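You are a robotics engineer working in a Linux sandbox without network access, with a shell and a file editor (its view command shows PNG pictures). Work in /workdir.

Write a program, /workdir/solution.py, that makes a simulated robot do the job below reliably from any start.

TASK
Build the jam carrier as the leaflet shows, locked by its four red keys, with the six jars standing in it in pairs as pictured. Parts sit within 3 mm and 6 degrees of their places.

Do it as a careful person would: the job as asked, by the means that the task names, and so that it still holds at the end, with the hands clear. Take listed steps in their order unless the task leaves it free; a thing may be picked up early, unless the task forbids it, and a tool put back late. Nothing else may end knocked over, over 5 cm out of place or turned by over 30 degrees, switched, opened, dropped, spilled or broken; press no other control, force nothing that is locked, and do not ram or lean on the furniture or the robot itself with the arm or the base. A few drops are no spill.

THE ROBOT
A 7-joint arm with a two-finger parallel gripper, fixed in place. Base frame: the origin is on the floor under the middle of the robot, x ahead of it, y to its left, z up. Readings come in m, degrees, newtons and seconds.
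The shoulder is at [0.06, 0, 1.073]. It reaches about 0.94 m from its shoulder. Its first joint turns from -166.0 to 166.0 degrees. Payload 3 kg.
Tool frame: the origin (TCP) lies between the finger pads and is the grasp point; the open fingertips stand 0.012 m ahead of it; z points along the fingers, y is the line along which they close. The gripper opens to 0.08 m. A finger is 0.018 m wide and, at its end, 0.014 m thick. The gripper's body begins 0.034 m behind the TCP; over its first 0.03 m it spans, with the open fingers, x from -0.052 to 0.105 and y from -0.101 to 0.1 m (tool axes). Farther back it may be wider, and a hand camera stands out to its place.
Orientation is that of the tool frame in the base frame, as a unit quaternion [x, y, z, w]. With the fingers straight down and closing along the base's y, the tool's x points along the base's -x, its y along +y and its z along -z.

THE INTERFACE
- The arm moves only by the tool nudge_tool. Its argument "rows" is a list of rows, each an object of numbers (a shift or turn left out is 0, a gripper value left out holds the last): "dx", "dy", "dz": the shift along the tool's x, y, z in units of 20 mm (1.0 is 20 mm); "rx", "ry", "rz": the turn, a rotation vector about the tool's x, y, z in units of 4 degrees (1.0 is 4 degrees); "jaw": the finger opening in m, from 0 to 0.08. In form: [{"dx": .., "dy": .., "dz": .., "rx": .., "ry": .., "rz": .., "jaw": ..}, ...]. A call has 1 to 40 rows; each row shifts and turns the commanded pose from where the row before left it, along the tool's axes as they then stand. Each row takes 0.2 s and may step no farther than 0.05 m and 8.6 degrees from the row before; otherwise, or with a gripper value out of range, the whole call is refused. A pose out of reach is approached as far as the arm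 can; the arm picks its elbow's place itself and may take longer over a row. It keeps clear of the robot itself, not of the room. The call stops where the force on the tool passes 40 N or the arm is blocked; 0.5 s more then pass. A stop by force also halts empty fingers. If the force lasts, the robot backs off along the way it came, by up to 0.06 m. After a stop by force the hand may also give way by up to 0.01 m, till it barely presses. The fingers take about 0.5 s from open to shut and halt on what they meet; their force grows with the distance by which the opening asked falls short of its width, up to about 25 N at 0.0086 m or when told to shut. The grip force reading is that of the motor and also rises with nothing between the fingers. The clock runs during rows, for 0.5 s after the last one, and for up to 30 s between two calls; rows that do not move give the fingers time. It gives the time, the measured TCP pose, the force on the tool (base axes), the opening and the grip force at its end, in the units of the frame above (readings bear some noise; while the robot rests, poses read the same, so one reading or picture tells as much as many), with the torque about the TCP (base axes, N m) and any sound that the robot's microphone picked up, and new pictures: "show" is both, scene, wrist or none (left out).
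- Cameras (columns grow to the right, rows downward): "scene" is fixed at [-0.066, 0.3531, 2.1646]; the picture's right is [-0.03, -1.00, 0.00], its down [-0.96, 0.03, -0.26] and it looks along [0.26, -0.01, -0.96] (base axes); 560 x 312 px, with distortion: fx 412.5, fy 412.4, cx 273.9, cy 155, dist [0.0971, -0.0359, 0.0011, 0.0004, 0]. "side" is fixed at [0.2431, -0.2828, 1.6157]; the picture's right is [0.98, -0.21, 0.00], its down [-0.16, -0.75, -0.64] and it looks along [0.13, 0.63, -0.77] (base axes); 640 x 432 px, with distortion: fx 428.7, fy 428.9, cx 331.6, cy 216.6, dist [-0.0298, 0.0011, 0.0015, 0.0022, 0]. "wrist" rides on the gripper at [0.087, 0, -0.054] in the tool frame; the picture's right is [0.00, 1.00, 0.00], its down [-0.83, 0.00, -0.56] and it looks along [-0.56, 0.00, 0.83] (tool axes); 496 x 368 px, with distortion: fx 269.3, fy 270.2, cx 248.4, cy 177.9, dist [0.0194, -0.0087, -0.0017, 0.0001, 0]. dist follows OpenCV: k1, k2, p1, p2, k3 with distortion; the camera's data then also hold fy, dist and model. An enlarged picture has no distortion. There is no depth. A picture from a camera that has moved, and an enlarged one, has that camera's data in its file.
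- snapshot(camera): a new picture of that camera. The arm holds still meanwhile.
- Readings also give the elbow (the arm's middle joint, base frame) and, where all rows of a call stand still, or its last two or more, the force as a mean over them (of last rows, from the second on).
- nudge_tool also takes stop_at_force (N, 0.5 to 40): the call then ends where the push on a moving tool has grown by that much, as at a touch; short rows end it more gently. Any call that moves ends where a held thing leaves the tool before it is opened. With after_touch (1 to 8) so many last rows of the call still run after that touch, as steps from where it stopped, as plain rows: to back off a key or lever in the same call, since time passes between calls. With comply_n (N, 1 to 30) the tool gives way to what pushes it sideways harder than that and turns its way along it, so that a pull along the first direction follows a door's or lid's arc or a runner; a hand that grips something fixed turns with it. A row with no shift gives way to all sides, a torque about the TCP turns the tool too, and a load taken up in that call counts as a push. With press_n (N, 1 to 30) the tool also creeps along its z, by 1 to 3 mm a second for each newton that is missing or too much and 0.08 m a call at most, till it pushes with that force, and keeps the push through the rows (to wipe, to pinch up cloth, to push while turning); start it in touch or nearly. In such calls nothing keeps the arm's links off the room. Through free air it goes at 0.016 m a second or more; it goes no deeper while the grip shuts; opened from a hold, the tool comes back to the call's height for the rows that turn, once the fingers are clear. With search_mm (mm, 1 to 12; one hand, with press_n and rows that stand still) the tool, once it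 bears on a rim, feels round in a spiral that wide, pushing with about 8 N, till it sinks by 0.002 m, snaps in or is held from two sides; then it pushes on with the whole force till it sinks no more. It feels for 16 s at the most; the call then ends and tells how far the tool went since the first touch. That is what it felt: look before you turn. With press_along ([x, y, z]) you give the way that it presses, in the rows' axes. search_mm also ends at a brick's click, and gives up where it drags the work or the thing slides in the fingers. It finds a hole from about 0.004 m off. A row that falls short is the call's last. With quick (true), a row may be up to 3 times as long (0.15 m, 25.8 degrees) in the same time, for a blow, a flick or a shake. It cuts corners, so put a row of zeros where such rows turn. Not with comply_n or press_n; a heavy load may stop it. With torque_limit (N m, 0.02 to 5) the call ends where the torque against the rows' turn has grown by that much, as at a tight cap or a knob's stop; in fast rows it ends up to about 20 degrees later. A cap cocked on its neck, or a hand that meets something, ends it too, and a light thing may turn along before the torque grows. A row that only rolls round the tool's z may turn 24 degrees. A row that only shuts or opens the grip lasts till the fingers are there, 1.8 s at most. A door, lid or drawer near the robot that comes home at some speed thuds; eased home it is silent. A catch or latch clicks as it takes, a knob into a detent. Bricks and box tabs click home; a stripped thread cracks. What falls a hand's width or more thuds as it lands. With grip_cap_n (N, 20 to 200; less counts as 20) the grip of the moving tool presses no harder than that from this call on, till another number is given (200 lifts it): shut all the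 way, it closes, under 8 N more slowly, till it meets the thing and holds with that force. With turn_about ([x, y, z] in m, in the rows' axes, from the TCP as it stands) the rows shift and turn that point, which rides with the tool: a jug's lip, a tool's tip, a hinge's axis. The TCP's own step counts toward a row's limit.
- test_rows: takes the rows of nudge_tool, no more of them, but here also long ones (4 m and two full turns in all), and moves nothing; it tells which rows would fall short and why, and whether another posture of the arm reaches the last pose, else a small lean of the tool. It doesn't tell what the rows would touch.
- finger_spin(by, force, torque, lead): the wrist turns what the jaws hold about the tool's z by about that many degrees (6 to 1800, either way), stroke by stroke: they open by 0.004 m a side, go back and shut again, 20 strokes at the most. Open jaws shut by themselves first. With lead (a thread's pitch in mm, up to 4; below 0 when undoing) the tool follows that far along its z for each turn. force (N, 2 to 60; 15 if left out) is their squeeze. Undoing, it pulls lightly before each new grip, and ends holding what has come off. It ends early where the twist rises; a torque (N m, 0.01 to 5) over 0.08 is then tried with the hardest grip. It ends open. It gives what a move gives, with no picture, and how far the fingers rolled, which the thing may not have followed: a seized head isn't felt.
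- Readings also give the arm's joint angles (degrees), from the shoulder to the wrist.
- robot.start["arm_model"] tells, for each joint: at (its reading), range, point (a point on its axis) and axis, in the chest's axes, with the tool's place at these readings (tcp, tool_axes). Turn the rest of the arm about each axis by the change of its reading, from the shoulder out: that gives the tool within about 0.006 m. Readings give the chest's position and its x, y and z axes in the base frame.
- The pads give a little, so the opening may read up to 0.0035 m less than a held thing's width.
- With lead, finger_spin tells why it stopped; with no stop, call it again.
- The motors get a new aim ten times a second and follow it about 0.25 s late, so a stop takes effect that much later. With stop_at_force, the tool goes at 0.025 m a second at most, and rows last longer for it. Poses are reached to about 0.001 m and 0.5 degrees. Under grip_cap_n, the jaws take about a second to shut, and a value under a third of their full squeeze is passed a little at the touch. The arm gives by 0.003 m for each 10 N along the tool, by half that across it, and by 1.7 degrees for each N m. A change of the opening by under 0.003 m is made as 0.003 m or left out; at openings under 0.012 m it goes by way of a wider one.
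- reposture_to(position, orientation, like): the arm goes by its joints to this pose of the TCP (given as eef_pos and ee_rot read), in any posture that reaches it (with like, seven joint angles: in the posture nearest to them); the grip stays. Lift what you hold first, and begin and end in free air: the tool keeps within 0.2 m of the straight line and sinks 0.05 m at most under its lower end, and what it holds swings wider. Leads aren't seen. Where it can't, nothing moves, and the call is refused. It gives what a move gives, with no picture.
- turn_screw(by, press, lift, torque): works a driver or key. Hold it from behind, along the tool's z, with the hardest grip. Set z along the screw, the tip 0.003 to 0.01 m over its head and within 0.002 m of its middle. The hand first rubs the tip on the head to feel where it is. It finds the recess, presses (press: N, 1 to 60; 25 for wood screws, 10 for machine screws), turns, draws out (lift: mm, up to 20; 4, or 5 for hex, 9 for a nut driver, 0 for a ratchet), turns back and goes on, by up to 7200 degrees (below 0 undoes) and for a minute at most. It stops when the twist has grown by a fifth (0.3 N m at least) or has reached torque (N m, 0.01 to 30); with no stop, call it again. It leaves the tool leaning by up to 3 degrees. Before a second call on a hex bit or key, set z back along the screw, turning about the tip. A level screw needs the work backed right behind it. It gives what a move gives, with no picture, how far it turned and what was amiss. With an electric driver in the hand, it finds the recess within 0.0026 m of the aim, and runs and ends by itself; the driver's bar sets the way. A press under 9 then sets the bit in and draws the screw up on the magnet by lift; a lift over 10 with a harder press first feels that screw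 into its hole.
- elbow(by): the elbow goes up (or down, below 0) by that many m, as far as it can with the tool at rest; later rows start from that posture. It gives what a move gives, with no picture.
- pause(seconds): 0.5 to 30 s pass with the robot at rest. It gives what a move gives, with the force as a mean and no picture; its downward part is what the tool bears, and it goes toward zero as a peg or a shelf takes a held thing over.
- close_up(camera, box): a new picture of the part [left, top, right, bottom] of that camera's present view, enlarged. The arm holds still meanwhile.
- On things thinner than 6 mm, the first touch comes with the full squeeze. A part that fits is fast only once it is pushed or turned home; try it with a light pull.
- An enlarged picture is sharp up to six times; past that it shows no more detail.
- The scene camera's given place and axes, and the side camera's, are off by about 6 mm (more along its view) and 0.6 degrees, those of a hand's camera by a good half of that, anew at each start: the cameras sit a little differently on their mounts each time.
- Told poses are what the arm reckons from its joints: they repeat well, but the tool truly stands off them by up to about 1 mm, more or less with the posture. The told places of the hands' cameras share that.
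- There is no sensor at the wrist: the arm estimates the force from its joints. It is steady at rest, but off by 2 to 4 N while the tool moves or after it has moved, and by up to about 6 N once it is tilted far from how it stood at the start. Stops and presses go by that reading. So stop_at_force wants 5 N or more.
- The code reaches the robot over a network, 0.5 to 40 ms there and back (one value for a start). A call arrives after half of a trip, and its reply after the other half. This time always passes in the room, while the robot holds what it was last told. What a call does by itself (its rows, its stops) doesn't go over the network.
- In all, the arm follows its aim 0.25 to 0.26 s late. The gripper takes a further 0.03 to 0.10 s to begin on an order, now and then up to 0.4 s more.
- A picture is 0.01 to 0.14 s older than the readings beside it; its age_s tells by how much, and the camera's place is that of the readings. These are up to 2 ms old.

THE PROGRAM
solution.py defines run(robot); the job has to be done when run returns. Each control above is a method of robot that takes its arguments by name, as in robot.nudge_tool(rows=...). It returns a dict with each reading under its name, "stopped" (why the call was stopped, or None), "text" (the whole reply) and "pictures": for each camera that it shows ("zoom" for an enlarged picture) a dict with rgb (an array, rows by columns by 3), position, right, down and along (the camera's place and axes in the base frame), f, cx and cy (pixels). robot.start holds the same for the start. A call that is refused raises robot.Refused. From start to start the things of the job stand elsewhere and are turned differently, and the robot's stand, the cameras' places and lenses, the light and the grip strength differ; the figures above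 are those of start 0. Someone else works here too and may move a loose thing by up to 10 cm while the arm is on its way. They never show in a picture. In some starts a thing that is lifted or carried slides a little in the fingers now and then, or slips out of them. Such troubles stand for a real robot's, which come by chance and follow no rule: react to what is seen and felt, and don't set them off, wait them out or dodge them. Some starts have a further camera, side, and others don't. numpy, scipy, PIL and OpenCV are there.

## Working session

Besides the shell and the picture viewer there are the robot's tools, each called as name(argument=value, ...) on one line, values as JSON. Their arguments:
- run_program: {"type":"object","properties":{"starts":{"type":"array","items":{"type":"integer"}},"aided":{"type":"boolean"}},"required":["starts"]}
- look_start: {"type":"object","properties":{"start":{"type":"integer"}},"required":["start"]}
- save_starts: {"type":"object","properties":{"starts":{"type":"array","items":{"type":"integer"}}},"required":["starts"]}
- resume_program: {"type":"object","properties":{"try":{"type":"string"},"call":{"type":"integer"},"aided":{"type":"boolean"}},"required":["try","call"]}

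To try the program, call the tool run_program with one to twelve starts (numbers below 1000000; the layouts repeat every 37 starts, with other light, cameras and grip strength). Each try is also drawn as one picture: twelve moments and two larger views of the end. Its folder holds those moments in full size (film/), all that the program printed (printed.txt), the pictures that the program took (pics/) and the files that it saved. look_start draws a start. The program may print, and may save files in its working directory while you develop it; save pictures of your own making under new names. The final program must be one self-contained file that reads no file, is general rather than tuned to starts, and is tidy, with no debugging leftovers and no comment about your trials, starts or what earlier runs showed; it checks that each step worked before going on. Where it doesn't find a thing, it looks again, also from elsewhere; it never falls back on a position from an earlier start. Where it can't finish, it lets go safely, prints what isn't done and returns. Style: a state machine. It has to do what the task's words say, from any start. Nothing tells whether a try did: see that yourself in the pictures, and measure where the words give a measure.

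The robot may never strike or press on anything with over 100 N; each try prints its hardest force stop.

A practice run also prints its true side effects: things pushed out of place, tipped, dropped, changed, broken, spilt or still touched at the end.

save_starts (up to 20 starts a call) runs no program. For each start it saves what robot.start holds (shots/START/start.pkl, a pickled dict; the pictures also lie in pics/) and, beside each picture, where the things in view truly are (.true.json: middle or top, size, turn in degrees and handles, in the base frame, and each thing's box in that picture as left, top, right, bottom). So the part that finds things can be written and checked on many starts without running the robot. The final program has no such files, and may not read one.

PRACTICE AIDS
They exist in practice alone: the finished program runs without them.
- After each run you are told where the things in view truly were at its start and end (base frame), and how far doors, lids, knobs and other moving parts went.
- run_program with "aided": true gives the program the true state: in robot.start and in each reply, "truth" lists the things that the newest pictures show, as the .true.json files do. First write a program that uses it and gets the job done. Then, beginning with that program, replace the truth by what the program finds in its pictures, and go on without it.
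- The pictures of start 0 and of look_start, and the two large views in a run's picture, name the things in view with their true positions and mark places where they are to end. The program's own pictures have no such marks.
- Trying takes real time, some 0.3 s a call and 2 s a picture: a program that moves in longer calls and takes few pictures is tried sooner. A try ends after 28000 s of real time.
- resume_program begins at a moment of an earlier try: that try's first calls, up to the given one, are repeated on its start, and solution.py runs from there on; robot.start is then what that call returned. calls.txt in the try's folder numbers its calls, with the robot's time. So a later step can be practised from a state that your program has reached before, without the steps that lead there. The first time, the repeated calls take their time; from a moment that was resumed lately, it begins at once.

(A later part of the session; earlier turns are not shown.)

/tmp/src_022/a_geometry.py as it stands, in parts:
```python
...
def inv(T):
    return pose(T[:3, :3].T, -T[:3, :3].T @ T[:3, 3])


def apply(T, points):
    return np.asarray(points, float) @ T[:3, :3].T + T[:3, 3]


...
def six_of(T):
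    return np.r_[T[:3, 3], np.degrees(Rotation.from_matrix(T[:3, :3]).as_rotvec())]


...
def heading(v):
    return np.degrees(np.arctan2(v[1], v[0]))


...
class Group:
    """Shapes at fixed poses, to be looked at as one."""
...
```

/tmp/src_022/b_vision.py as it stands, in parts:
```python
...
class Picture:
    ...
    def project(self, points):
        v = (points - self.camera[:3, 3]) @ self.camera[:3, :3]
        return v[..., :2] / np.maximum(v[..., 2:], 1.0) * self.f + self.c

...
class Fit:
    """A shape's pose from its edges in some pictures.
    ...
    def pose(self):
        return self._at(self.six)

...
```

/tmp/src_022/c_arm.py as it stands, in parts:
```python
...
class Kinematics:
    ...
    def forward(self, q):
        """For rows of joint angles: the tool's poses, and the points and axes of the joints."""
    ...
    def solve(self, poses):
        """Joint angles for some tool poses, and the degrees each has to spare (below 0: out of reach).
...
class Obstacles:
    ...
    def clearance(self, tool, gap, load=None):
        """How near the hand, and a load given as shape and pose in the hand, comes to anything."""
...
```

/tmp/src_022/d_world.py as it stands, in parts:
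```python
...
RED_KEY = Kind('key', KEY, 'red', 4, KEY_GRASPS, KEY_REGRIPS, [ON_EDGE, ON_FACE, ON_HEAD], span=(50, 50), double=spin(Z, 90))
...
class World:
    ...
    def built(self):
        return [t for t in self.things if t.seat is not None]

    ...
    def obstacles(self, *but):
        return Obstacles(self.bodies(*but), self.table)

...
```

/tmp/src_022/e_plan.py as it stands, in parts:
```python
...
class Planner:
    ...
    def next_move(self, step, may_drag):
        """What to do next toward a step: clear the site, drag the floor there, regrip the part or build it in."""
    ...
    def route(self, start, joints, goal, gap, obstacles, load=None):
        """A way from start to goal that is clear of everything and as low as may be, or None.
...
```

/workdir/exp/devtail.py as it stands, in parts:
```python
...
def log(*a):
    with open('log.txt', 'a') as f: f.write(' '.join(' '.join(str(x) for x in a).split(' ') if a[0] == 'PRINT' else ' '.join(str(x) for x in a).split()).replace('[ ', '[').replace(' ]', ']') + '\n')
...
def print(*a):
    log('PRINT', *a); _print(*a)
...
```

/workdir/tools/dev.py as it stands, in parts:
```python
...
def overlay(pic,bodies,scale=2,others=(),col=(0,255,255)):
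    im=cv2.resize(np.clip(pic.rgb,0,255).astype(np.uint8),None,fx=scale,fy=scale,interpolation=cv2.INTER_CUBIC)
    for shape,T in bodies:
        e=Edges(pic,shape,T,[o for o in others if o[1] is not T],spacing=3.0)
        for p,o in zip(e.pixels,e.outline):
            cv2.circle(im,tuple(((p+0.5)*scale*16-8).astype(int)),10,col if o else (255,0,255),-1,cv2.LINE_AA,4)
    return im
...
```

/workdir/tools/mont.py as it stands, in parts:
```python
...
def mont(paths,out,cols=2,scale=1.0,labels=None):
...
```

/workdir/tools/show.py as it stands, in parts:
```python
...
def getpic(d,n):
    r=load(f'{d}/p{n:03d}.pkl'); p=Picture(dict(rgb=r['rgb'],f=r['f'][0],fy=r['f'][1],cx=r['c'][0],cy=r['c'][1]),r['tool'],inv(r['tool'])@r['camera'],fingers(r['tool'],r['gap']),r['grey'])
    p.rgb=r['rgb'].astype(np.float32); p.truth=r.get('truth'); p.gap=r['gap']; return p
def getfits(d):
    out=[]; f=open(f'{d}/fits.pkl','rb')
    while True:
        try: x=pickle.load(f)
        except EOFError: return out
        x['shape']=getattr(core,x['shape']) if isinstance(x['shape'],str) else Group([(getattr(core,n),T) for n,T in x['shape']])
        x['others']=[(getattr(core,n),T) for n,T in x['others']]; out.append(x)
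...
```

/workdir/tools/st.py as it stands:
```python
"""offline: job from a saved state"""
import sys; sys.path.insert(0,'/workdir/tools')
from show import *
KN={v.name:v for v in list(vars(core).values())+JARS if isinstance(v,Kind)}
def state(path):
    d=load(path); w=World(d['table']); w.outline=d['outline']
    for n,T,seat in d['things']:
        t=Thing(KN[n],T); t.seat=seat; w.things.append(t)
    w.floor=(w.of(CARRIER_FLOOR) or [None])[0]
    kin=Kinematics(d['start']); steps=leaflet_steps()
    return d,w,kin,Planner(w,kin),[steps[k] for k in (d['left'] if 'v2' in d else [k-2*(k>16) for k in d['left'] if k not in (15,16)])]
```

```bash
cd /workdir && cat > tools/tr.sh <<'E'
#!/bin/bash
# tr.sh RUNDIR : troubles only
grep -E "TROUBLE|STOP|REFUSED|SOUND|PRINT|INJECT|FOUND" $1/log.txt | sed 's/ q \[.*//; s/the commanded pose.*//; s/the force on the tool/F/' | cut -c1-${2:-140} | uniq | head -${3:-40}
E
chmod +x tools/tr.sh; for s in 3 7 8 11; do echo "--- $s"; tools/tr.sh runs/022_start$s 140 26; done
```

```text
--- 3
FOUND key [9, 10] (array([540.3, -197. , 759.5]), 'up', array([-0., 0., 1.]))
FOUND key [11, 12] (array([533.7, -574.3, 759.6]), 'up', array([-0., 0., 1.]))
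FOUND key [13, 14] (array([486.7, -487.6, 759.1]), 'up', array([-0., -0., 1.]))
STOP nudge_tool stopped in row 6: F changed by as much as was asked; 
INJECT quince jar lowest 47 in carrier [391.5 -231.3 82.9] gap 0.0
TROUBLE let go on purpose call 405 pic 130
FOUND quince jar [131, 132, 133] (array([558.3, -498.6, 776.8]), 'up', array([0., 0., 1.]))
FOUND quince jar [134, 135] (array([558.7, -498.8, 777.]), 'up', array([0., -0., 1.]))
SOUND ['heard: thud']
INJECT damson jar lowest 212 in carrier [55.4 -106.4 251.8] gap 0.0
TROUBLE let go on purpose call 462 pic 148
FOUND damson jar [149, 150] (array([612. , -147.3, 776.6]), 'up', array([-0., -0., 1.]))
FOUND damson jar [151, 152] (array([612. , -146.8, 777.]), 'up', array([0., 0., 1.]))
STOP reposture_to the held thing left the tool; 
SOUND ['heard: thud']
TROUBLE the arm was stopped on its way: the held thing left the tool; 
FOUND key [225, 226, 227] (array([568.5, -260.4, 747.2]), 'up', array([-1., -0., 0.]))
FOUND key [228, 229] (array([568.3, -260.2, 748.6]), 'up', array([-1., -0., 0.]))
--- 7
FOUND key [9, 10] (array([368.4, 207.1, 758.7]), 'up', array([0., -0., 1.]))
FOUND key [11, 12] (array([367.7, 128.7, 760.8]), 'up', array([0., -0., 1.]))
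FOUND key [13, 14] (array([559.9, -26.3, 758.8]), 'up', array([0., 0., 1.]))
FOUND key [15, 16] (array([448.7, 5. , 759.8]), 'up', array([0., 0., 1.]))
TROUBLE the carrier is not where it was call 280 pic 95
FOUND floor [96, 97, 98] (array([373.4, 446.9, 757.4]), 'up', array([-0., 0., 1.]))
TROUBLE the carrier is not where it was call 293 pic 101
FOUND floor [102, 103, 104] (array([357.2, 444.2, 758.5]), 'up', array([0., 0., 1.]))
TROUBLE the long divider does not go in call 310 pic 108
TROUBLE the long divider does not go in call 323 pic 112
STOP nudge_tool stopped in row 6: F passed its limit at 61 N (the readings are from after the stop); 
TROUBLE the hand did not get through: stopped in row 6: F passed its limit at 61 N (the readings are from after the stop); the commanded p c
SOUND ['heard: thud']
TROUBLE the long divider is not to be seen in the fingers call 360 pic 125
STOP nudge_tool stopped in row 37: F passed its limit at 49 N (the readings are from after the stop); 
TROUBLE the hand did not get through: stopped in row 37: F passed its limit at 49 N (the readings are from after the stop); the commanded ca
TROUBLE there is no place to put the long divider down call 374 pic 129
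TROUBLE there is no place to put the long divider down call 376 pic 129
TROUBLE there is no place to put the long divider down call 378 pic 129
TROUBLE there is no place to put the long divider down call 380 pic 129
STOP nudge_tool stopped in row 10: F changed by as much as was asked; 
PRINT Stopped because there is no place to put the long divider down. Not done: long divider, short divider, short divider, quince jar, quin
--- 8
FOUND key [9, 10] (array([552.4, 162.5, 759.6]), 'up', array([-0., 0., 1.]))
FOUND key [11, 12] (array([508.2, 39.7, 759.6]), 'up', array([0., 0., 1.]))
FOUND key [13, 14] (array([400.8, 178.3, 759.9]), 'up', array([-0., -0., 1.]))
FOUND key [15, 16] (array([636.2, -85.5, 759.8]), 'up', array([0., -0., 1.]))
SOUND ['heard: thud, thud']
INJECT key lowest 243 in carrier [-198.5 -145.1 263.] gap 0.0
TROUBLE let go on purpose call 156 pic 54
FOUND key [55, 56] None
FOUND key [55, 56, 57, 58, 59, 60, 61] None
TROUBLE the key is not to be found call 176 pic 61
FOUND key [62] None
FOUND key [62, 63, 64, 65, 66, 67] None
TROUBLE the key is not to be found call 191 pic 67
FOUND key [68, 69, 70] None
FOUND key [68, 69, 70, 71, 72, 73, 74, 75] None
TROUBLE the key is not to be found call 209 pic 75
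FOUND key [76, 77] None
FOUND key [76, 77, 78, 79, 80, 81, 82] None
TROUBLE the key is not to be found call 226 pic 82
FOUND key [83] None
FOUND key [83, 84, 85, 86, 87, 88] None
TROUBLE the key is not to be found call 240 pic 88
FOUND key [89, 90, 91] None
FOUND key [89, 90, 91, 92, 93, 94, 95, 96] None
TROUBLE the key is not to be found call 258 pic 96
FOUND key [97, 98] None
--- 11
FOUND key [9, 10] (array([347.1, 158.9, 759.7]), 'up', array([0., 0., 1.]))
FOUND key [11, 12] (array([447.8, 196.5, 748.7]), 'up', array([-1., -0., -0.]))
FOUND key [13, 14] (array([382. , 121.4, 760.]), 'up', array([0., -0., 1.]))
TROUBLE the end is not in its place call 81 pic 31
TROUBLE the carrier is not where it was call 96 pic 36
FOUND floor [37, 38, 39] None
FOUND floor [37, 38, 39, 40, 41, 42, 43, 44] None
TROUBLE the floor is not to be found call 115 pic 44
TROUBLE the carrier is not where it was call 138 pic 51
FOUND floor [52, 53, 54] None
FOUND floor [52, 53, 54, 55, 56, 57, 58, 59] None
TROUBLE the floor is not to be found call 156 pic 59
FOUND floor [60, 61, 62] None
FOUND floor [60, 61, 62, 63, 64, 65, 66, 67] None
TROUBLE the floor is not to be found call 174 pic 67
TROUBLE the carrier is not where it was call 197 pic 74
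FOUND floor [75, 76, 77] None
FOUND floor [75, 76, 77, 78, 79, 80, 81, 82] None
TROUBLE the floor is not to be found call 216 pic 82
PRINT Stopped because the floor is not to be found. Not done: end, end, key, key, side, side, long divider, short divider, short divider, qu
```

```bash
cd /workdir && for s in 10 14 15; do echo "--- $s"; tools/tr.sh runs/022_start$s 130 42; done
```

```text
--- 10
FOUND key [9, 10] (array([575.2, 297.4, 759.2]), 'up', array([0., 0., 1.]))
FOUND key [11, 12] (array([643.1, 218.9, 759.]), 'up', array([-0., 0., 1.]))
FOUND key [13, 14] (array([636.8, 145. , 759.3]), 'up', array([-0., -0., 1.]))
SOUND ['heard: thud']
INJECT key lowest 181 in carrier [-93.9 124.6 199.5] gap 0.0
TROUBLE let go on purpose call 239 pic 79
FOUND key [80, 81, 82] (array([652.9, 433.5, 747.6]), 'up', array([-1., 0., -0.]))
FOUND key [83, 84] (array([652.7, 433.7, 748.3]), 'up', array([-1., -0., -0.]))
STOP nudge_tool stopped in row 2: the held thing left the tool; 
TROUBLE the hand did not get through: stopped in row 2: the held thing left the tool; 
FOUND side [114, 115, 116] (array([148.3, 664.6, 767.5]), 'up', array([0., 0., 1.]))
FOUND side [117, 118] (array([147.8, 663.5, 770.9]), 'up', array([-0., 0., 1.]))
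SOUND ['heard: thud']
INJECT quince jar lowest 216 in carrier [-14. -20.5 252.5] gap 0.0
TROUBLE let go on purpose call 506 pic 163
FOUND quince jar [164, 165] (array([547.8, 448.1, 800.3]), 'up', array([-0. , -0.1, 1.]))
FOUND quince jar [166, 167] (array([548. , 448.5, 800.]), 'up', array([0. , 0.1, 1.]))
SOUND ['heard: thud']
INJECT damson jar lowest 216 in carrier [-126.2 39.5 252.6] gap 0.0
TROUBLE let go on purpose call 631 pic 204
FOUND damson jar [205, 206] (array([648.2, 380.7, 776.5]), 'up', array([-0., 0., 1.]))
FOUND damson jar [207, 208] (array([648. , 380.6, 776.5]), 'up', array([0., 0., 1.]))
INJECT tomato jar lowest 90 in carrier [-220.2 130. 126.2] gap 0.0
TROUBLE let go on purpose call 680 pic 220
FOUND tomato jar [221, 222, 223] (array([651.1, 290.4, 776.6]), 'up', array([-0., 0., 1.]))
FOUND tomato jar [224, 225] (array([651.2, 291.1, 776.2]), 'up', array([0., 0., 1.]))
SOUND ['heard: thud']
INJECT tomato jar lowest 215 in carrier [-0.5 -4.9 254.6] gap 0.0
TROUBLE let go on purpose call 734 pic 238
FOUND tomato jar [239, 240] (array([543.3, 474.6, 863.8]), 'up', array([0.1, -1. , 0.1]))
FOUND tomato jar [241, 242] (array([530. , 488.6, 765.5]), 'up', array([-1., 0., -0.]))
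TROUBLE no way is found to bring the tomato jar to its place call 746 pic 242
FOUND tomato jar [243, 244, 245] (array([542. , 478.9, 870.6]), 'up', array([-0.8, -0.6, -0.1]))
FOUND tomato jar [246, 247] (array([565.1, 479.6, 843.4]), 'up', array([0.1, -0.7, -0.7]))
TROUBLE no way is found to bring the tomato jar to its place call 758 pic 247
FOUND tomato jar [248, 249, 250] (array([551.9, 477.7, 855.6]), 'up', array([0.3, 0.9, 0.3]))
FOUND tomato jar [251, 252] (array([574.1, 474.4, 765.5]), 'up', array([-1., 0., -0.]))
TROUBLE no way is found to bring the tomato jar to its place call 770 pic 252
FOUND tomato jar [253, 254, 255] (array([546.6, 478. , 861.2]), 'up', array([1. , 0.1, 0.2]))
FOUND tomato jar [256, 257] (array([552.4, 470.9, 859.3]), 'up', array([0.5, -0.8, -0.5]))
TROUBLE no way is found to bring the tomato jar to its place call 782 pic 257
FOUND tomato jar [258, 259, 260] (array([597.1, 504.5, 776.5]), 'up', array([-0., 0., -1.]))
--- 14
FOUND key [9, 10] (array([492. , 199.8, 759.4]), 'up', array([-0., 0., 1.]))
FOUND key [11, 12] (array([391.1, 86.8, 759.6]), 'up', array([0., 0., 1.]))
FOUND key [13, 14] (array([559.5, 2.7, 759.7]), 'up', array([0., -0., 1.]))
SOUND ['heard: thud, thud']
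INJECT key lowest 222 in carrier [-208.9 52.8 234.4] gap 0.0
TROUBLE let go on purpose call 198 pic 67
FOUND key [68, 69, 70] (array([612.3, 399.5, 748.2]), 'up', array([-1., 0., -0.]))
FOUND key [71, 72] (array([611.8, 399.4, 748.6]), 'up', array([-1., 0., -0.]))
TROUBLE the damson jar is not where it was call 212 pic 72
FOUND damson jar [73, 74, 75] (array([398.2, 307.8, 777.3]), 'up', array([-0., 0., 1.]))
FOUND damson jar [76, 77] (array([397.8, 308.1, 777.1]), 'up', array([0., 0., 1.]))
INJECT bar lowest 223 in carrier [-228.1 -0. 231.5] gap 0.0
TROUBLE let go on purpose call 622 pic 208
FOUND bar [209, 210, 211] (array([536.2, 385.2, 837.]), 'up', array([-0.7, 0. , -0.7]))
FOUND bar [212, 213] (array([535.5, 384.7, 837.7]), 'up', array([0.7, 0. , 0.7]))
INJECT key lowest 189 in carrier [25. 31.2 208.8] gap 0.0
TROUBLE let go on purpose call 760 pic 249
FOUND key [250, 251, 252] (array([386.7, 456.3, 846.2]), 'up', array([0.1, -1. , 0.]))
FOUND key [253, 254] None
TROUBLE no way is found to bring the key to its place call 777 pic 254
FOUND key [255, 256, 257] (array([386.3, 456.2, 846.6]), 'up', array([-0.1, 1. , 0.]))
FOUND key [258, 259] (array([386.6, 456.3, 846.4]), 'up', array([-0.2, 1. , 0.]))
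TROUBLE no way is found to bring the key to its place call 789 pic 259
FOUND key [260, 261, 262] (array([386.3, 456. , 847.]), 'up', array([0.1, -1. , 0.]))
FOUND key [263, 264] (array([386.1, 456.1, 846.9]), 'up', array([0., -1., 0.]))
TROUBLE no way is found to bring the key to its place call 801 pic 264
FOUND key [265, 266, 267] (array([386.5, 456.3, 846.3]), 'up', array([-0.1, 1. , 0.]))
FOUND key [268, 269] (array([386. , 456.3, 847.1]), 'up', array([-0., 1., 0.]))
TROUBLE no way is found to bring the key to its place call 813 pic 269
FOUND key [270, 271, 272] (array([386.3, 456. , 846.5]), 'up', array([-0.1, 1. , 0.]))
FOUND key [273, 274] None
TROUBLE no way is found to bring the key to its place call 825 pic 274
FOUND key [275, 276, 277] (array([386.3, 456.2, 846.5]), 'up', array([0.1, -1. , 0.]))
FOUND key [278, 279] None
TROUBLE no way is found to bring the key to its place call 837 pic 279
FOUND key [280, 281, 282] (array([386.3, 456.5, 846.1]), 'up', array([0.1, -1. , 0.]))
FOUND key [283, 284] None
TROUBLE no way is found to bring the key to its place call 849 pic 284
FOUND key [285, 286, 287] (array([386.2, 456.2, 846.7]), 'up', array([0.1, -1. , 0.]))
FOUND key [288, 289] (array([386.4, 456.2, 846.6]), 'up', array([-0., 1., 0.]))
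PRINT Stopped because no way is found to bring the key to its place. Not done: key
--- 15
FOUND key [9, 10] (array([468.1, 233.8, 759.2]), 'up', array([0., -0., 1.]))
FOUND key [11, 12] (array([597.3, 96. , 759.2]), 'up', array([-0., -0., 1.]))
FOUND key [13, 14] (array([765.9, 49. , 759.]), 'up', array([0., 0., 1.]))
FOUND key [15, 16] (array([721. , 16.5, 759.6]), 'up', array([0., 0., 1.]))
SOUND ['heard: thud']
INJECT key lowest 190 in carrier [-47.2 60.3 209.] gap 0.0
TROUBLE let go on purpose call 189 pic 63
FOUND key [64, 65, 66] (array([493.6, 381.6, 747.6]), 'up', array([-1., 0., -0.]))
FOUND key [67, 68] (array([493. , 381.6, 748.4]), 'up', array([-1., -0., 0.]))
STOP nudge_tool stopped in row 5: the held thing left the tool; 
TROUBLE the arm was stopped on its way: stopped in row 5: the held thing left the tool; 
FOUND side [93, 94] (array([262.8, 651.8, 765.9]), 'up', array([-0., 1., -0.]))
FOUND side [95, 96] (array([263.2, 651.7, 766.4]), 'up', array([0., -1., -0.]))
TROUBLE no way is found to bring the side to its place call 296 pic 96
FOUND side [97, 98, 99] (array([262.7, 651.4, 765.5]), 'up', array([-0., 1., 0.]))
FOUND side [100, 101] (array([262.7, 652.1, 766.4]), 'up', array([0., -1., -0.]))
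TROUBLE no way is found to bring the side to its place call 308 pic 101
FOUND side [102, 103, 104] (array([262.7, 651.5, 765.6]), 'up', array([0., -1., 0.]))
FOUND side [105, 106] (array([262.8, 651.9, 766.7]), 'up', array([0., -1., 0.]))
TROUBLE no way is found to bring the side to its place call 320 pic 106
FOUND side [107, 108, 109] (array([262.8, 651.8, 765.2]), 'up', array([-0., 1., 0.]))
FOUND side [110, 111] (array([263. , 651.5, 765.8]), 'up', array([0., -1., -0.]))
TROUBLE no way is found to bring the side to its place call 332 pic 111
FOUND side [112, 113, 114] (array([263.1, 651.2, 766.2]), 'up', array([-0., 1., 0.]))
FOUND side [115, 116] (array([263.1, 652. , 766.3]), 'up', array([-0., 1., -0.]))
TROUBLE no way is found to bring the side to its place call 344 pic 116
FOUND side [117, 118, 119] (array([262.7, 651.6, 765.8]), 'up', array([-0., 1., 0.]))
FOUND side [120, 121] (array([263. , 651.9, 766.7]), 'up', array([0., 1., -0.]))
TROUBLE no way is found to bring the side to its place call 356 pic 121
FOUND side [122, 123, 124] (array([262.9, 652. , 765.]), 'up', array([-0., 1., 0.]))
FOUND side [125, 126] (array([262.9, 652. , 766.2]), 'up', array([0., -1., -0.]))
TROUBLE no way is found to bring the side to its place call 368 pic 126
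FOUND side [127, 128, 129] (array([262.9, 651.2, 766.2]), 'up', array([-0., 1., 0.]))
FOUND side [130, 131] (array([262.8, 651.6, 766.8]), 'up', array([0., -1., 0.]))
PRINT Stopped because no way is found to bring the side to its place. Not done: side, long divider, short divider, short divider, 
```

```bash
cd /workdir && sed 's/ q \[.*//; s/ cpu.*//' runs/022_start11/log.txt | awk '/TROUBLE the carrier/{n++} n<1' | tail -42 | cut -c1-170
```

```text
== carry end call 58 t 107.2
fit see_held END [24] six [-0.8 -0. 0.4 -0.1 0.2 0.1] sup 0.89 n 184
== bring end call 59 t 107.2
== slide_on end call 60 t 109.8
fit see_held END [25] six [0.3 0. 0.1 0.1 -0.1 -0.] sup 0.86 n 179
fit see_carrier group [25] six [0.5 0.1 -0.2 0. -0. -0.] sup 0.69 n 252
move go True err [-0.4 0.3 1.7] ang 0.23 F [-0.1 -0.9 2.4] gap 9.9 part-seat [-47.8 0.8 0.7 0.2 0.1 -0.]
closed 9.9 F [-1. -0.9 2.5]
fit see_held END [26] six [0.9 -0.3 -0.7 0. -0.4 -0.1] sup 0.91 n 180
fit see_carrier group [26] six [-0.1 0.3 -0.5 0.1 -0. 0.] sup 0.84 n 213
move slide True err [-1.3 0.8 0.4] ang 0.63 F [-2.5 -1.2 4.6] gap 9.9 part-seat [-43. 0.7 1.1 0.4 0.6 -0.1]
move slide True err [-1.3 -0.1 0.4] ang 0.59 F [-2.5 -0.8 4.6] gap 9.9 part-seat [-26.8 0.4 1.1 0.5 1.2 0.1]
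fit see_held END [27] six [0. 0. -0.1 -0.6 0.2 0.3] sup 0.90 n 183
fit see_carrier group [27] six [0. -0.4 -0.2 0.1 -0. 0.] sup 0.71 n 203
expect 4.1 of 6.0 [-4.5 0.2 0.9 0.3 1.8 -0.1]
move slide True err [-2. 0.4 0.2] ang 0.70 F [-2.5 -1.4 5.6] gap 10.3 part-seat [0.2 0.7 0.7 0.4 2.5 -0.]
fit see_held END [28] six [-0.2 -0. -0.1 -0.9 0.2 0.3] sup 0.83 n 184
fit see_carrier group [28] six [0.8 -0.2 -0. 0. 0. 0.] sup 0.84 n 219
expect 2.2 of 3.5 [-2.9 0.6 0.8 0.2 3.3 -0.3]
== release end call 72 t 121.7
== verify end call 76 t 126.2
fit see_carrier group [30, 31, 29] six [0.1 0. -0.2 0. -0. 0.1] sup 0.75 n 537
fit measure END [30, 31, 29] six [0.2 -1.5 1.6 1.1 -0.1 -1.3] sup 0.50 n 355
fit measure END [30, 31, 29] six [-0.3 0. 5.4 2. -0.7 0.5] sup 0.60 n 361
RESULT end False [-0. -0.3 5.4 0.7 2. 0.5] sup 0.60 n 361
TROUBLE the end is not in its place call 81 pic 31
== recover end call 81 t 131.4
move back_off True err [-0.2 0.3 -0.8] ang 0.20 F [0.7 -1.9 -0.7] gap 79.8
== choose left 17 call 83 t 134.2
== locate end call 83 t 134.2
fit sight END [33] six [0. 3.2 -1.1 -1.3 -0.3 0.3] sup 0.89 n 172
fit sight END [33, 34] six [0.3 -0.7 -1.5 -0.6 0.4 -0.7] sup 0.88 n 388
== grip end call 89 t 139.1
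move grip True err [-0.1 0.2 0.1] ang 0.38 F [0.4 -1.2 0.9] gap 23.6
closed 9.9 F [-0.8 -1.2 0.8]
== lift end call 91 t 141.5
== carry end call 93 t 143.7
fit see_held END [35] six [-0.7 -0. 1.8 -0.6 0.2 0.3] sup 0.79 n 164
== bring end call 94 t 143.7
== slide_on end call 95 t 144.8
fit see_held END [36] six [-0.1 -0.1 0.3 -0.1 0.1 0.] sup 0.79 n 164
fit see_carrier group [36] six [-1. -0.5 -0.1 0. 0. 0.1] sup 0.03 n 255
```

View /workdir/runs/022_start11/film.png

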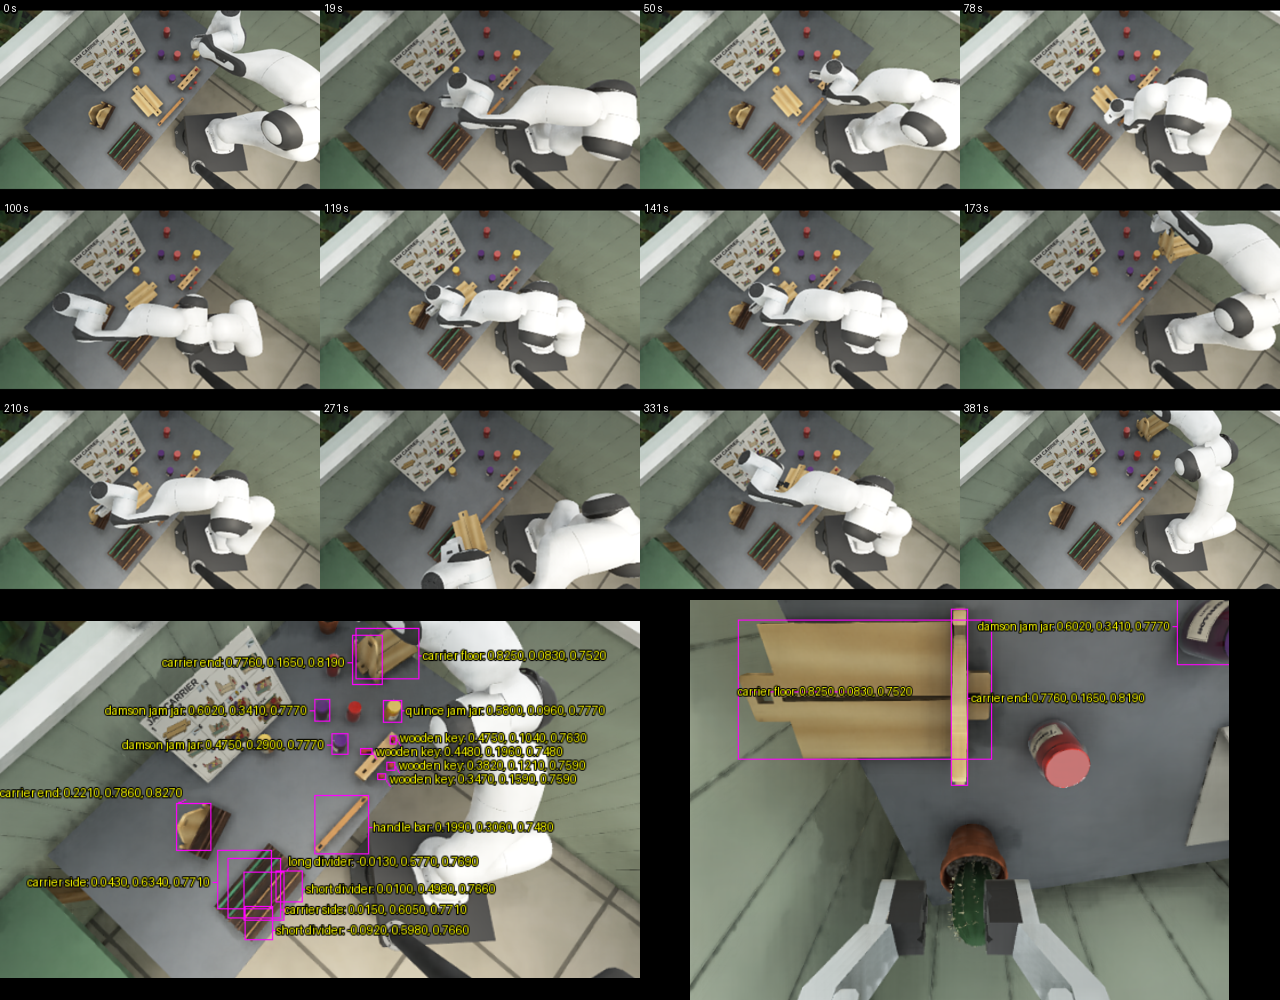

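```bash
cd /workdir && OMP_NUM_THREADS=1 python tools/show.py runs/022_start11 29 30 31 x1.4
```

```text
(no output)
```

View /workdir/pics/m.png

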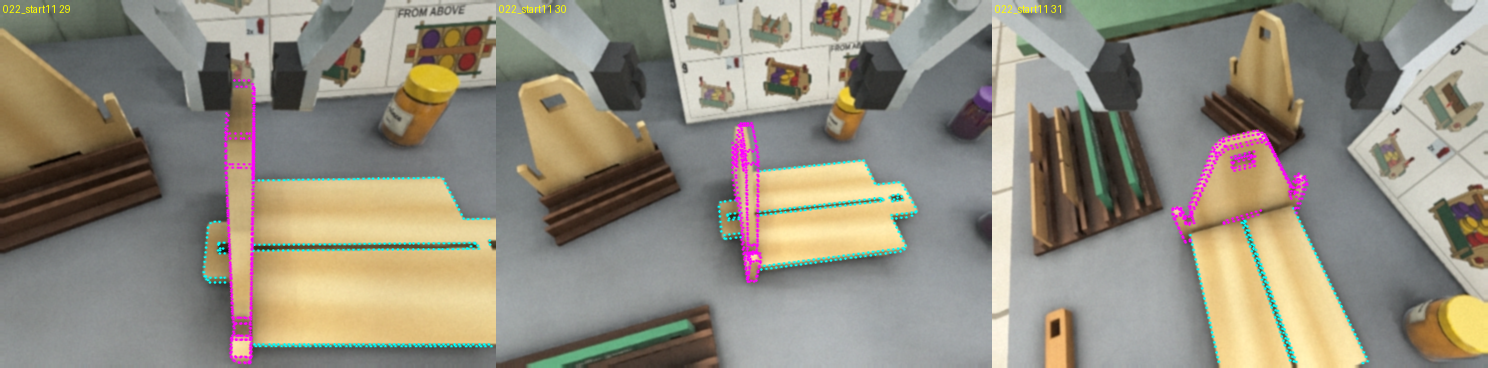

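```bash
cd /workdir && cat > /tmp/t3.py <<'E'
import sys; sys.path.insert(0,'/workdir/tools')
from st import *
d='runs/022_start11'; F=[f for f in getfits(d) if f['who']=='measure']
f=F[1]
for ns in ([30,31,29],[30,31],[29],[30],[31]):
    for sl in (F[0]['slack'],F[1]['slack']):
        fit=Fit(f['shape'],f['guess'],[getpic(d,n) for n in ns],sl,None,f['others'],f['colour']); print(ns,fit.six,'%.2f'%fit.support)
p=getpic(d,31); ims=[]
for n in (29,30,31):
    p=getpic(d,n); im=overlay(p,[(f['shape'],f['guess'])],3,f['others']); c=(p.project(apply(f['guess'],f['shape'].middle))*3).astype(int)
    u,v=np.clip(c[0]-250,0,im.shape[1]-500),np.clip(c[1]-330,0,im.shape[0]-660)
    ims.append(im[v:v+660,u:u+500][::-1,::-1].copy())
mont(ims,'/workdir/pics/m.png',3)
E
OMP_NUM_THREADS=1 python /tmp/t3.py
```

```text
[30, 31, 29] [ 0.17 -1.53  1.79  1.08 -0.22 -1.25] 0.49
[30, 31, 29] [ 0.82  0.16 -2.36  1.88  1.45  0.28] 0.54
[30, 31] [ 0.33  2.1   1.08 -0.02  0.13  0.11] 0.71
[30, 31] [ 0.34  2.09  1.1  -0.02  0.08  0.09] 0.72
[29] [ 0.15 -1.57  0.57  0.97 -0.32 -1.16] 0.80
[29] [ 0.34 -1.46 -1.95  1.02 -0.28 -1.25] 0.79
[30] [ 0.3   2.06  0.84 -0.06  0.29  0.09] 0.67
[30] [ 0.24  2.09  1.01 -0.05  0.39  0.07] 0.67
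[31] [0.25 1.84 1.6  0.24 0.02 0.1 ] 0.76
[31] [ 0.23  1.75  1.84  0.35 -0.03  0.15] 0.76
```

View /workdir/pics/m.png

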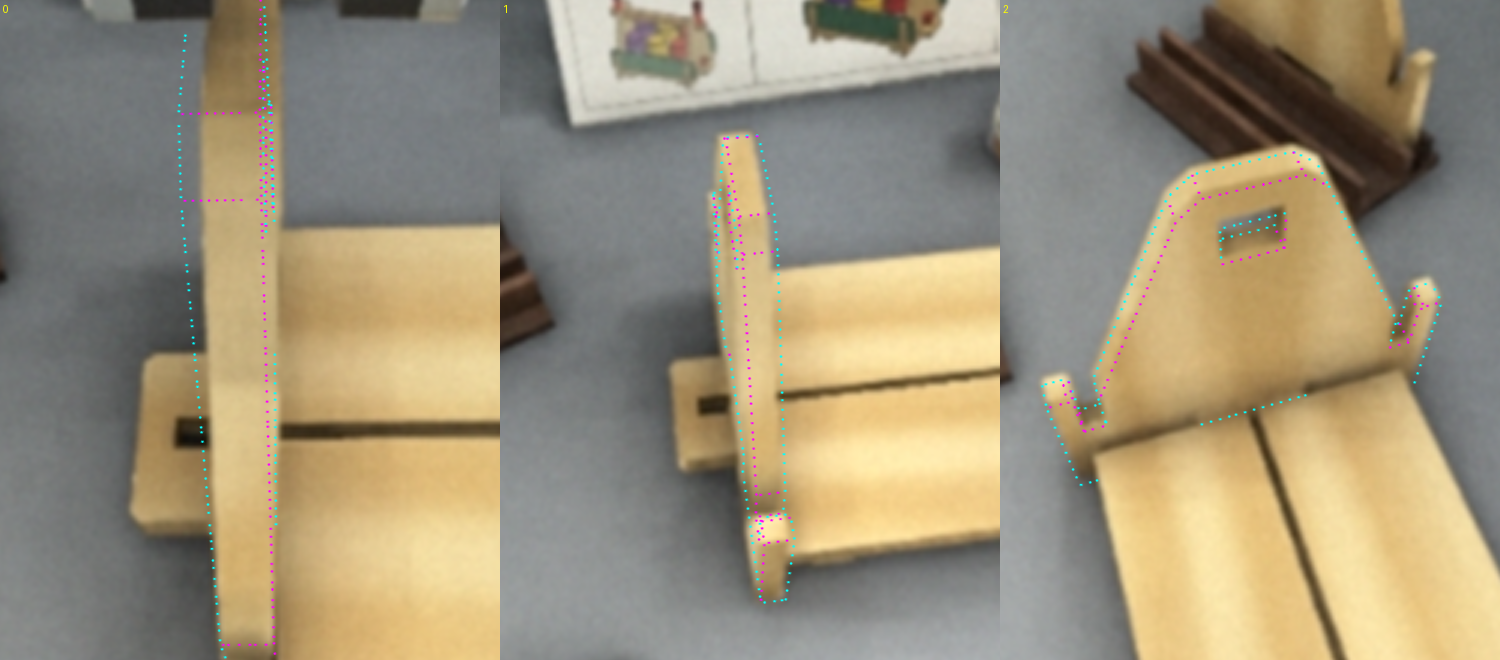

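```bash
cd /workdir && sed 's/ q \[.*//; s/ cpu.*//' runs/022_start7/log.txt | awk '/== locate long/{p=1} p' | head -64 | cut -c1-170; OMP_NUM_THREADS=1 python tools/show.py runs/022_start7 94 95 96 101 105 107 108 x1 c4
```

```text
== locate long divider call 267 t 358.0
fit sight LONG [92] six [-0.4 -0.1 -0.1 0.1 0. -0.1] sup 0.90 n 104
fit sight LONG [92, 93] six [-1.3 0.1 0. 0.2 0.1 0.1] sup 0.90 n 283
== grip long divider call 273 t 364.4
move grip True err [0.1 0. -0.5] ang 0.33 F [1.8 0.9 1.4] gap 18.4
closed 4.1 F [-0.9 2. 1.6]
== lift long divider call 275 t 367.1
== carry long divider call 277 t 369.3
fit see_held LONG [94] six [0.3 -0.1 -0.3 -0.2 0.4 -0.] sup 0.89 n 159
== bring long divider call 278 t 369.3
== set_divider long divider call 279 t 373.7
fit see_held LONG [95] six [0.2 0. 0.9 -0. -1. -0.1] sup 0.73 n 168
fit see_carrier group [95] six [0.6 3.5 1. -0. 0.1 1.5] sup 0.26 n 294
TROUBLE the carrier is not where it was call 280 pic 95
== recover long divider call 280 t 373.7
move back_off True err [-0.1 0.3 -0.1] ang 0.00 F [0.1 -0.2 -0.3] gap 4.1 part-seat [-0.4 0.8 122.5 -0.1 -1.1 -14.2]
== search long divider call 282 t 376.6
FOUND floor [96, 97, 98] (array([373.4, 446.9, 757.4]), 'up', array([-0., 0., 1.]))
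== carry long divider call 288 t 384.1
fit see_held LONG [99] six [1. 0. 1.4 -0.1 -0.4 0.1] sup 0.76 n 153
== bring long divider call 289 t 384.1
== set_divider long divider call 290 t 391.5
fit see_held LONG [100] six [0.1 0. 0.1 0. -0.9 -0.2] sup 0.76 n 157
fit see_carrier group [100] six [1.8 4.2 1.7 -0.1 0.1 2.6] sup 0.30 n 294
fit see_held LONG [101] six [0.3 0.1 0.3 -0. -0.8 0.] sup 0.83 n 157
fit see_carrier group [101] six [-1.3 2.1 0.2 0. -0. -0.8] sup 0.13 n 157
TROUBLE the carrier is not where it was call 293 pic 101
== recover long divider call 293 t 393.5
move back_off True err [-1.1 -0.1 -2.7] ang 1.84 F [-1. 0.7 0.9] gap 4.1 part-seat [-1.2 -0.3 42.4 0. -0.8 -0.1]
== search long divider call 295 t 396.6
FOUND floor [102, 103, 104] (array([357.2, 444.2, 758.5]), 'up', array([0., 0., 1.]))
== carry long divider call 301 t 406.6
fit see_held LONG [105] six [0.2 -0.1 -0.4 -0. -0.1 0.] sup 0.79 n 155
== bring long divider call 302 t 406.6
== set_divider long divider call 303 t 416.9
fit see_held LONG [106] six [0.4 -0. -0.3 0. -0.3 -0.] sup 0.75 n 154
fit see_carrier group [106] six [3. 1.9 0.6 -0.3 -0.1 1.3] sup 0.58 n 309
fit see_held LONG [107] six [0.1 0.1 0.1 -0. -0.2 -0.] sup 0.76 n 157
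fit see_carrier group [107] six [2.6 -0.2 1.1 0. -0.2 1.5] sup 0.71 n 145
move go True err [-1.7 -1.2 4.5] ang 2.10 F [-6.1 1.1 15.1] gap 4.1 part-seat [-3. -1.4 12.5 -0.5 2. -0.3]
move go True err [-1.2 -0.6 4.] ang 1.77 F [-2. 1.8 11.5] gap 4.1 part-seat [-2.2 -0.7 6.3 -0.4 1.7 -0.3]
move push True err [-1. -0.5 4.2] ang 1.90 F [-2.2 3.1 12.5] gap 4.1 part-seat [-2.1 -0.6 5.1 -0.3 1.9 -0.2]
fit see_held LONG [108] six [0.5 0. -0.2 0. -0.3 -0.] sup 0.90 n 158
fit see_carrier group [108] six [0. 0.2 1.2 0. -0. 0.1] sup 0.63 n 61
expect 7.7 of 4.0 [-2.5 -0.8 5. -0.3 1.4 -0.3]
TROUBLE the long divider does not go in call 310 pic 108
== recover long divider call 310 t 424.4
move back_off True err [0.1 0.3 0.2] ang 0.34 F [0. -1. -0.5] gap 4.1 part-seat [-2.3 -0.7 30.2 -0.5 1.3 -0.]
== put_away long divider call 312 t 427.5
== bring long divider call 312 t 427.5
== slot_in long divider call 313 t 431.4
fit see_held LONG [109] six [0.4 0. 0.3 -0. -0.3 0.1] sup 0.84 n 159
fit sight SIDE_RACK [109] six [-1.2 -0. -2. 0.2 -0.3 -0.1] sup 0.69 n 502
fit see_held LONG [110] six [0.2 0. -0. -0.1 -0.4 0.] sup 0.84 n 156
fit sight SIDE_RACK [109, 110] six [2. -0.1 -0.8 -0.7 0.2 -0.1] sup 0.66 n 1040
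fit see_held LONG [111] six [0.5 -0.1 -0.3 0.1 0.1 0.] sup 0.90 n 157
fit sight SIDE_RACK [109, 110, 111] six [0. 0.1 0.1 -0.3 0.1 0.] sup 0.68 n 1601
move go True err [0. -0. 0.5] ang 0.20 F [0.7 -1.6 -0.7] gap 4.1
move go True err [-0.8 0.8 -0.3] ang 0.20 F [1.5 -0.3 -0.] gap 4.1
move push True err [-0.2 0.9 2.4] ang 0.43 F [2.2 2.2 5.9] gap 4.1
fit see_held LONG [112] six [0.4 0.1 -0.3 0.1 0.7 -0.1] sup 0.91 n 160
expect 5.0 of 5.0 [-1.2 0.7 3.2 -0.3 1. 0.1]
TROUBLE the long divider does not go in call 323 pic 112
== recover long divider call 323 t 445.6
```

View /workdir/pics/m.png

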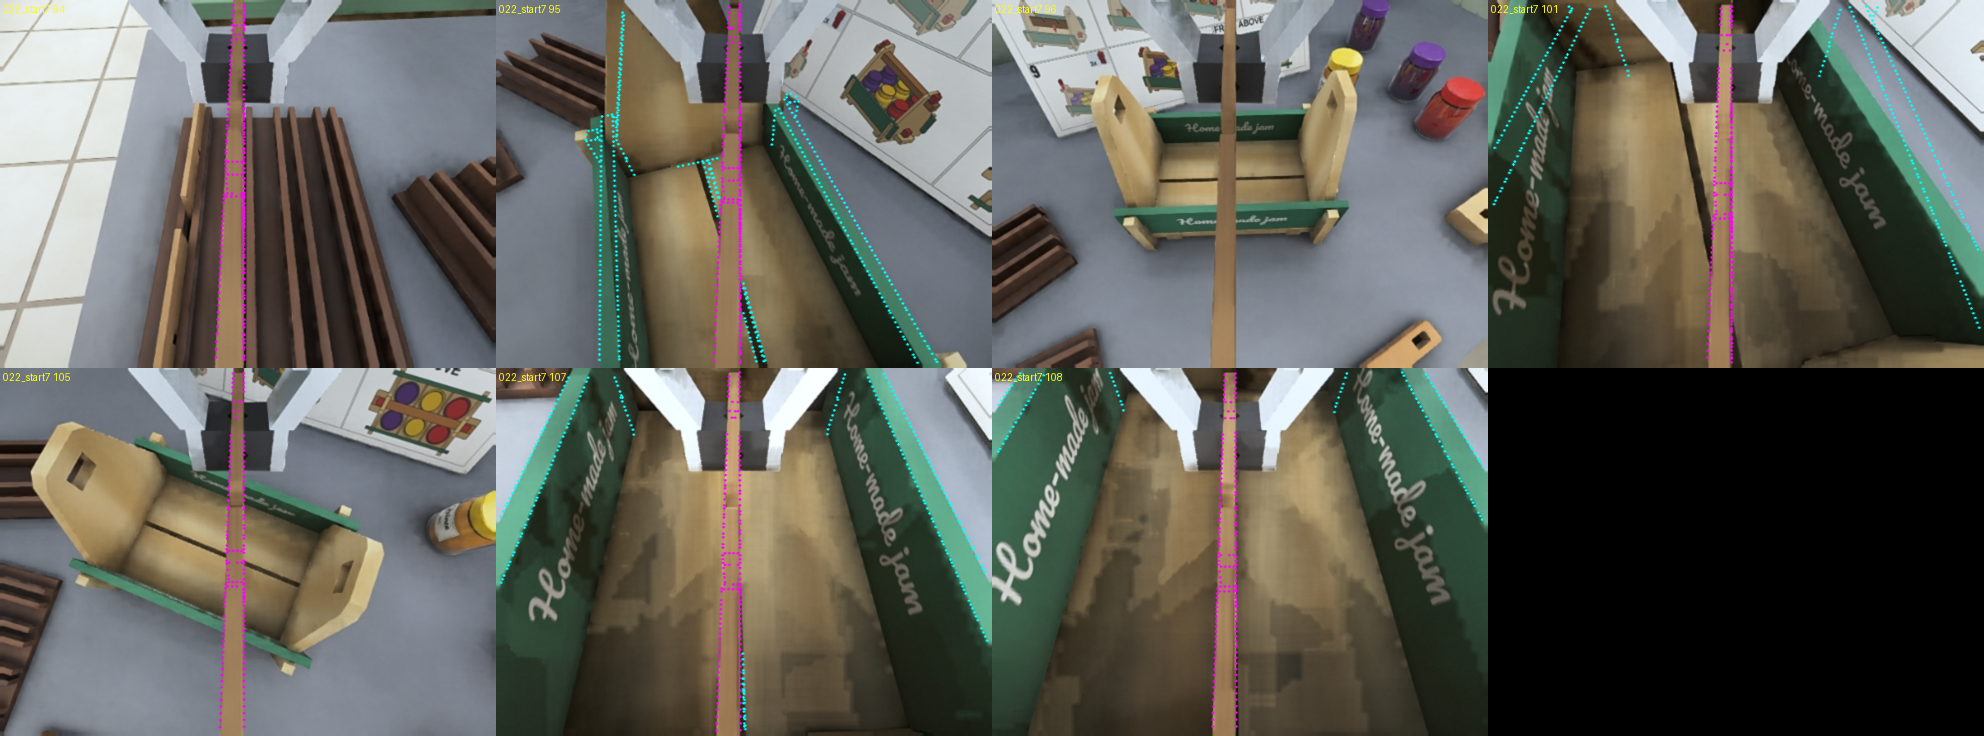

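```bash
cd /workdir && cat > /tmp/t4.py <<'E'
import sys; sys.path.insert(0,'/workdir/tools')
from st import *
d='runs/022_start7'
s,w,kin,P,steps=state(d+'/state_0267.pkl')
F0=w.floor.pose.copy(); print('floor',F0[:3,3],heading(F0[:3,0]))
G=Group([(t.shape,t.seat) for t in w.built() if t.kind is not RED_KEY])
for ns in ([89,90],[95],[96,97,98],[100],[101],[102,103,104],[105],[106],[107]):
    f=Fit(G,F0,[getpic(d,n) for n in ns],(12,12,0.5,0.1,0.1,8),F0); print(ns,f.six,'%.2f'%f.support)
m=P.next_move(steps[0],False); th=m.thing; held=inv(m.hold)
t94=getpic(d,94).tool; t95=getpic(d,95).tool
print(six_of(inv(F0)@t94),six_of(inv(F0)@t95))
r=P.route(t94,kin.solve([t94])[0][0],t95,4,w.obstacles(th),(th.shape,held))
ob=w.obstacles(th)
for T in list(r[0])+list(kin.forward(r[1])[0])[::3]+list(r[2]):
    c=inv(F0)@T@held; print(c[:3,3].round(),round(heading(c[:3,0])),'%.1f'%ob.clearance(T,4,(th.shape,held)),'%.1f'%ob.clearance(T,4))
print(r[1][[0,-1]].round())
E
OMP_NUM_THREADS=1 python /tmp/t4.py; grep -E "^ *(27[7-9]|280)\b" runs/022_start7/calls.txt | cut -c1-200;  grep -E "== (bring|set_div)" runs/022_start7/log.txt | sed -n '7,9p'
```

```text
floor [380.02 444.63 739.77] 102.04758139110899
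[89, 90] [-0.08 -0.28  0.74 -0.16 -0.17 -0.03] 0.69
[95] [ 5.71  6.07  0.25 -0.24 -0.2   4.37] 0.62
[96, 97, 98] [ 3.85  6.06 -0.11 -0.05  0.11  4.24] 0.60
[100] [ 9.52 11.94  1.01 -0.18 -0.12  8.11] 0.63
[101] [15.6  25.99 -0.47  0.09 -0.06 19.35] 0.63
[102, 103, 104] [20.08 28.64  0.95 -0.24 -0.01 21.31] 0.60
[105] [19.98 28.9   0.65 -0.07  0.01 21.22] 0.59
[106] [ 5.65 25.05  0.22 -0.28 -0.05 22.69] 0.52
[107] [12.75 27.75  0.7   0.02 -0.14 24.25] 0.53
[ 201.23  325.73  142.87   43.91 -174.45   -0.13] [ 22.88  -5.41 151.34  22.41 178.43  -0.31]
[180. 315. 140.] 28 30.0 30.0
[180. 315. 173.] 28 30.0 30.0
[180. 315. 205.] 28 30.0 30.0
[180. 315. 205.] 28 30.0 30.0
[168. 263. 205.] 22 30.0 30.0
[150. 213. 206.] 16 30.0 30.0
[129. 165. 206.] 10 30.0 30.0
[102. 119. 206.] 4 30.0 30.0
[ 72.  76. 206.] -2 30.0 30.0
[ 38.  37. 206.] -8 30.0 30.0
[ -0.   1. 206.] -14 30.0 30.0
[ -0.   1. 188.] -14 29.6 30.0
[ -0.   1. 152.] -14 3.2 30.0
[ -0.   0. 116.] -14 3.1 30.0
[[ 94.  10.   0. 119.   0.  51. -37.]
 [ 56.   9.   0. 121.   0.  50. -32.]]
277 369.3 s nudge_tool
278 369.4 s snapshot
279 373.7 s nudge_tool
280 373.7 s snapshot
== bring side call 248 t 332.6 cpu 42 mb 291 q [70. 23. 16. 118. -9. 40. -38.]
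== bring long divider call 278 t 369.3 cpu 45 mb 291 q [77. 21. 17. 122. -10. 39. -30.]
== set_divider long divider call 279 t 373.7 cpu 45 mb 291 q [55. 18. 0. 124. -0. 38. -32.]
```

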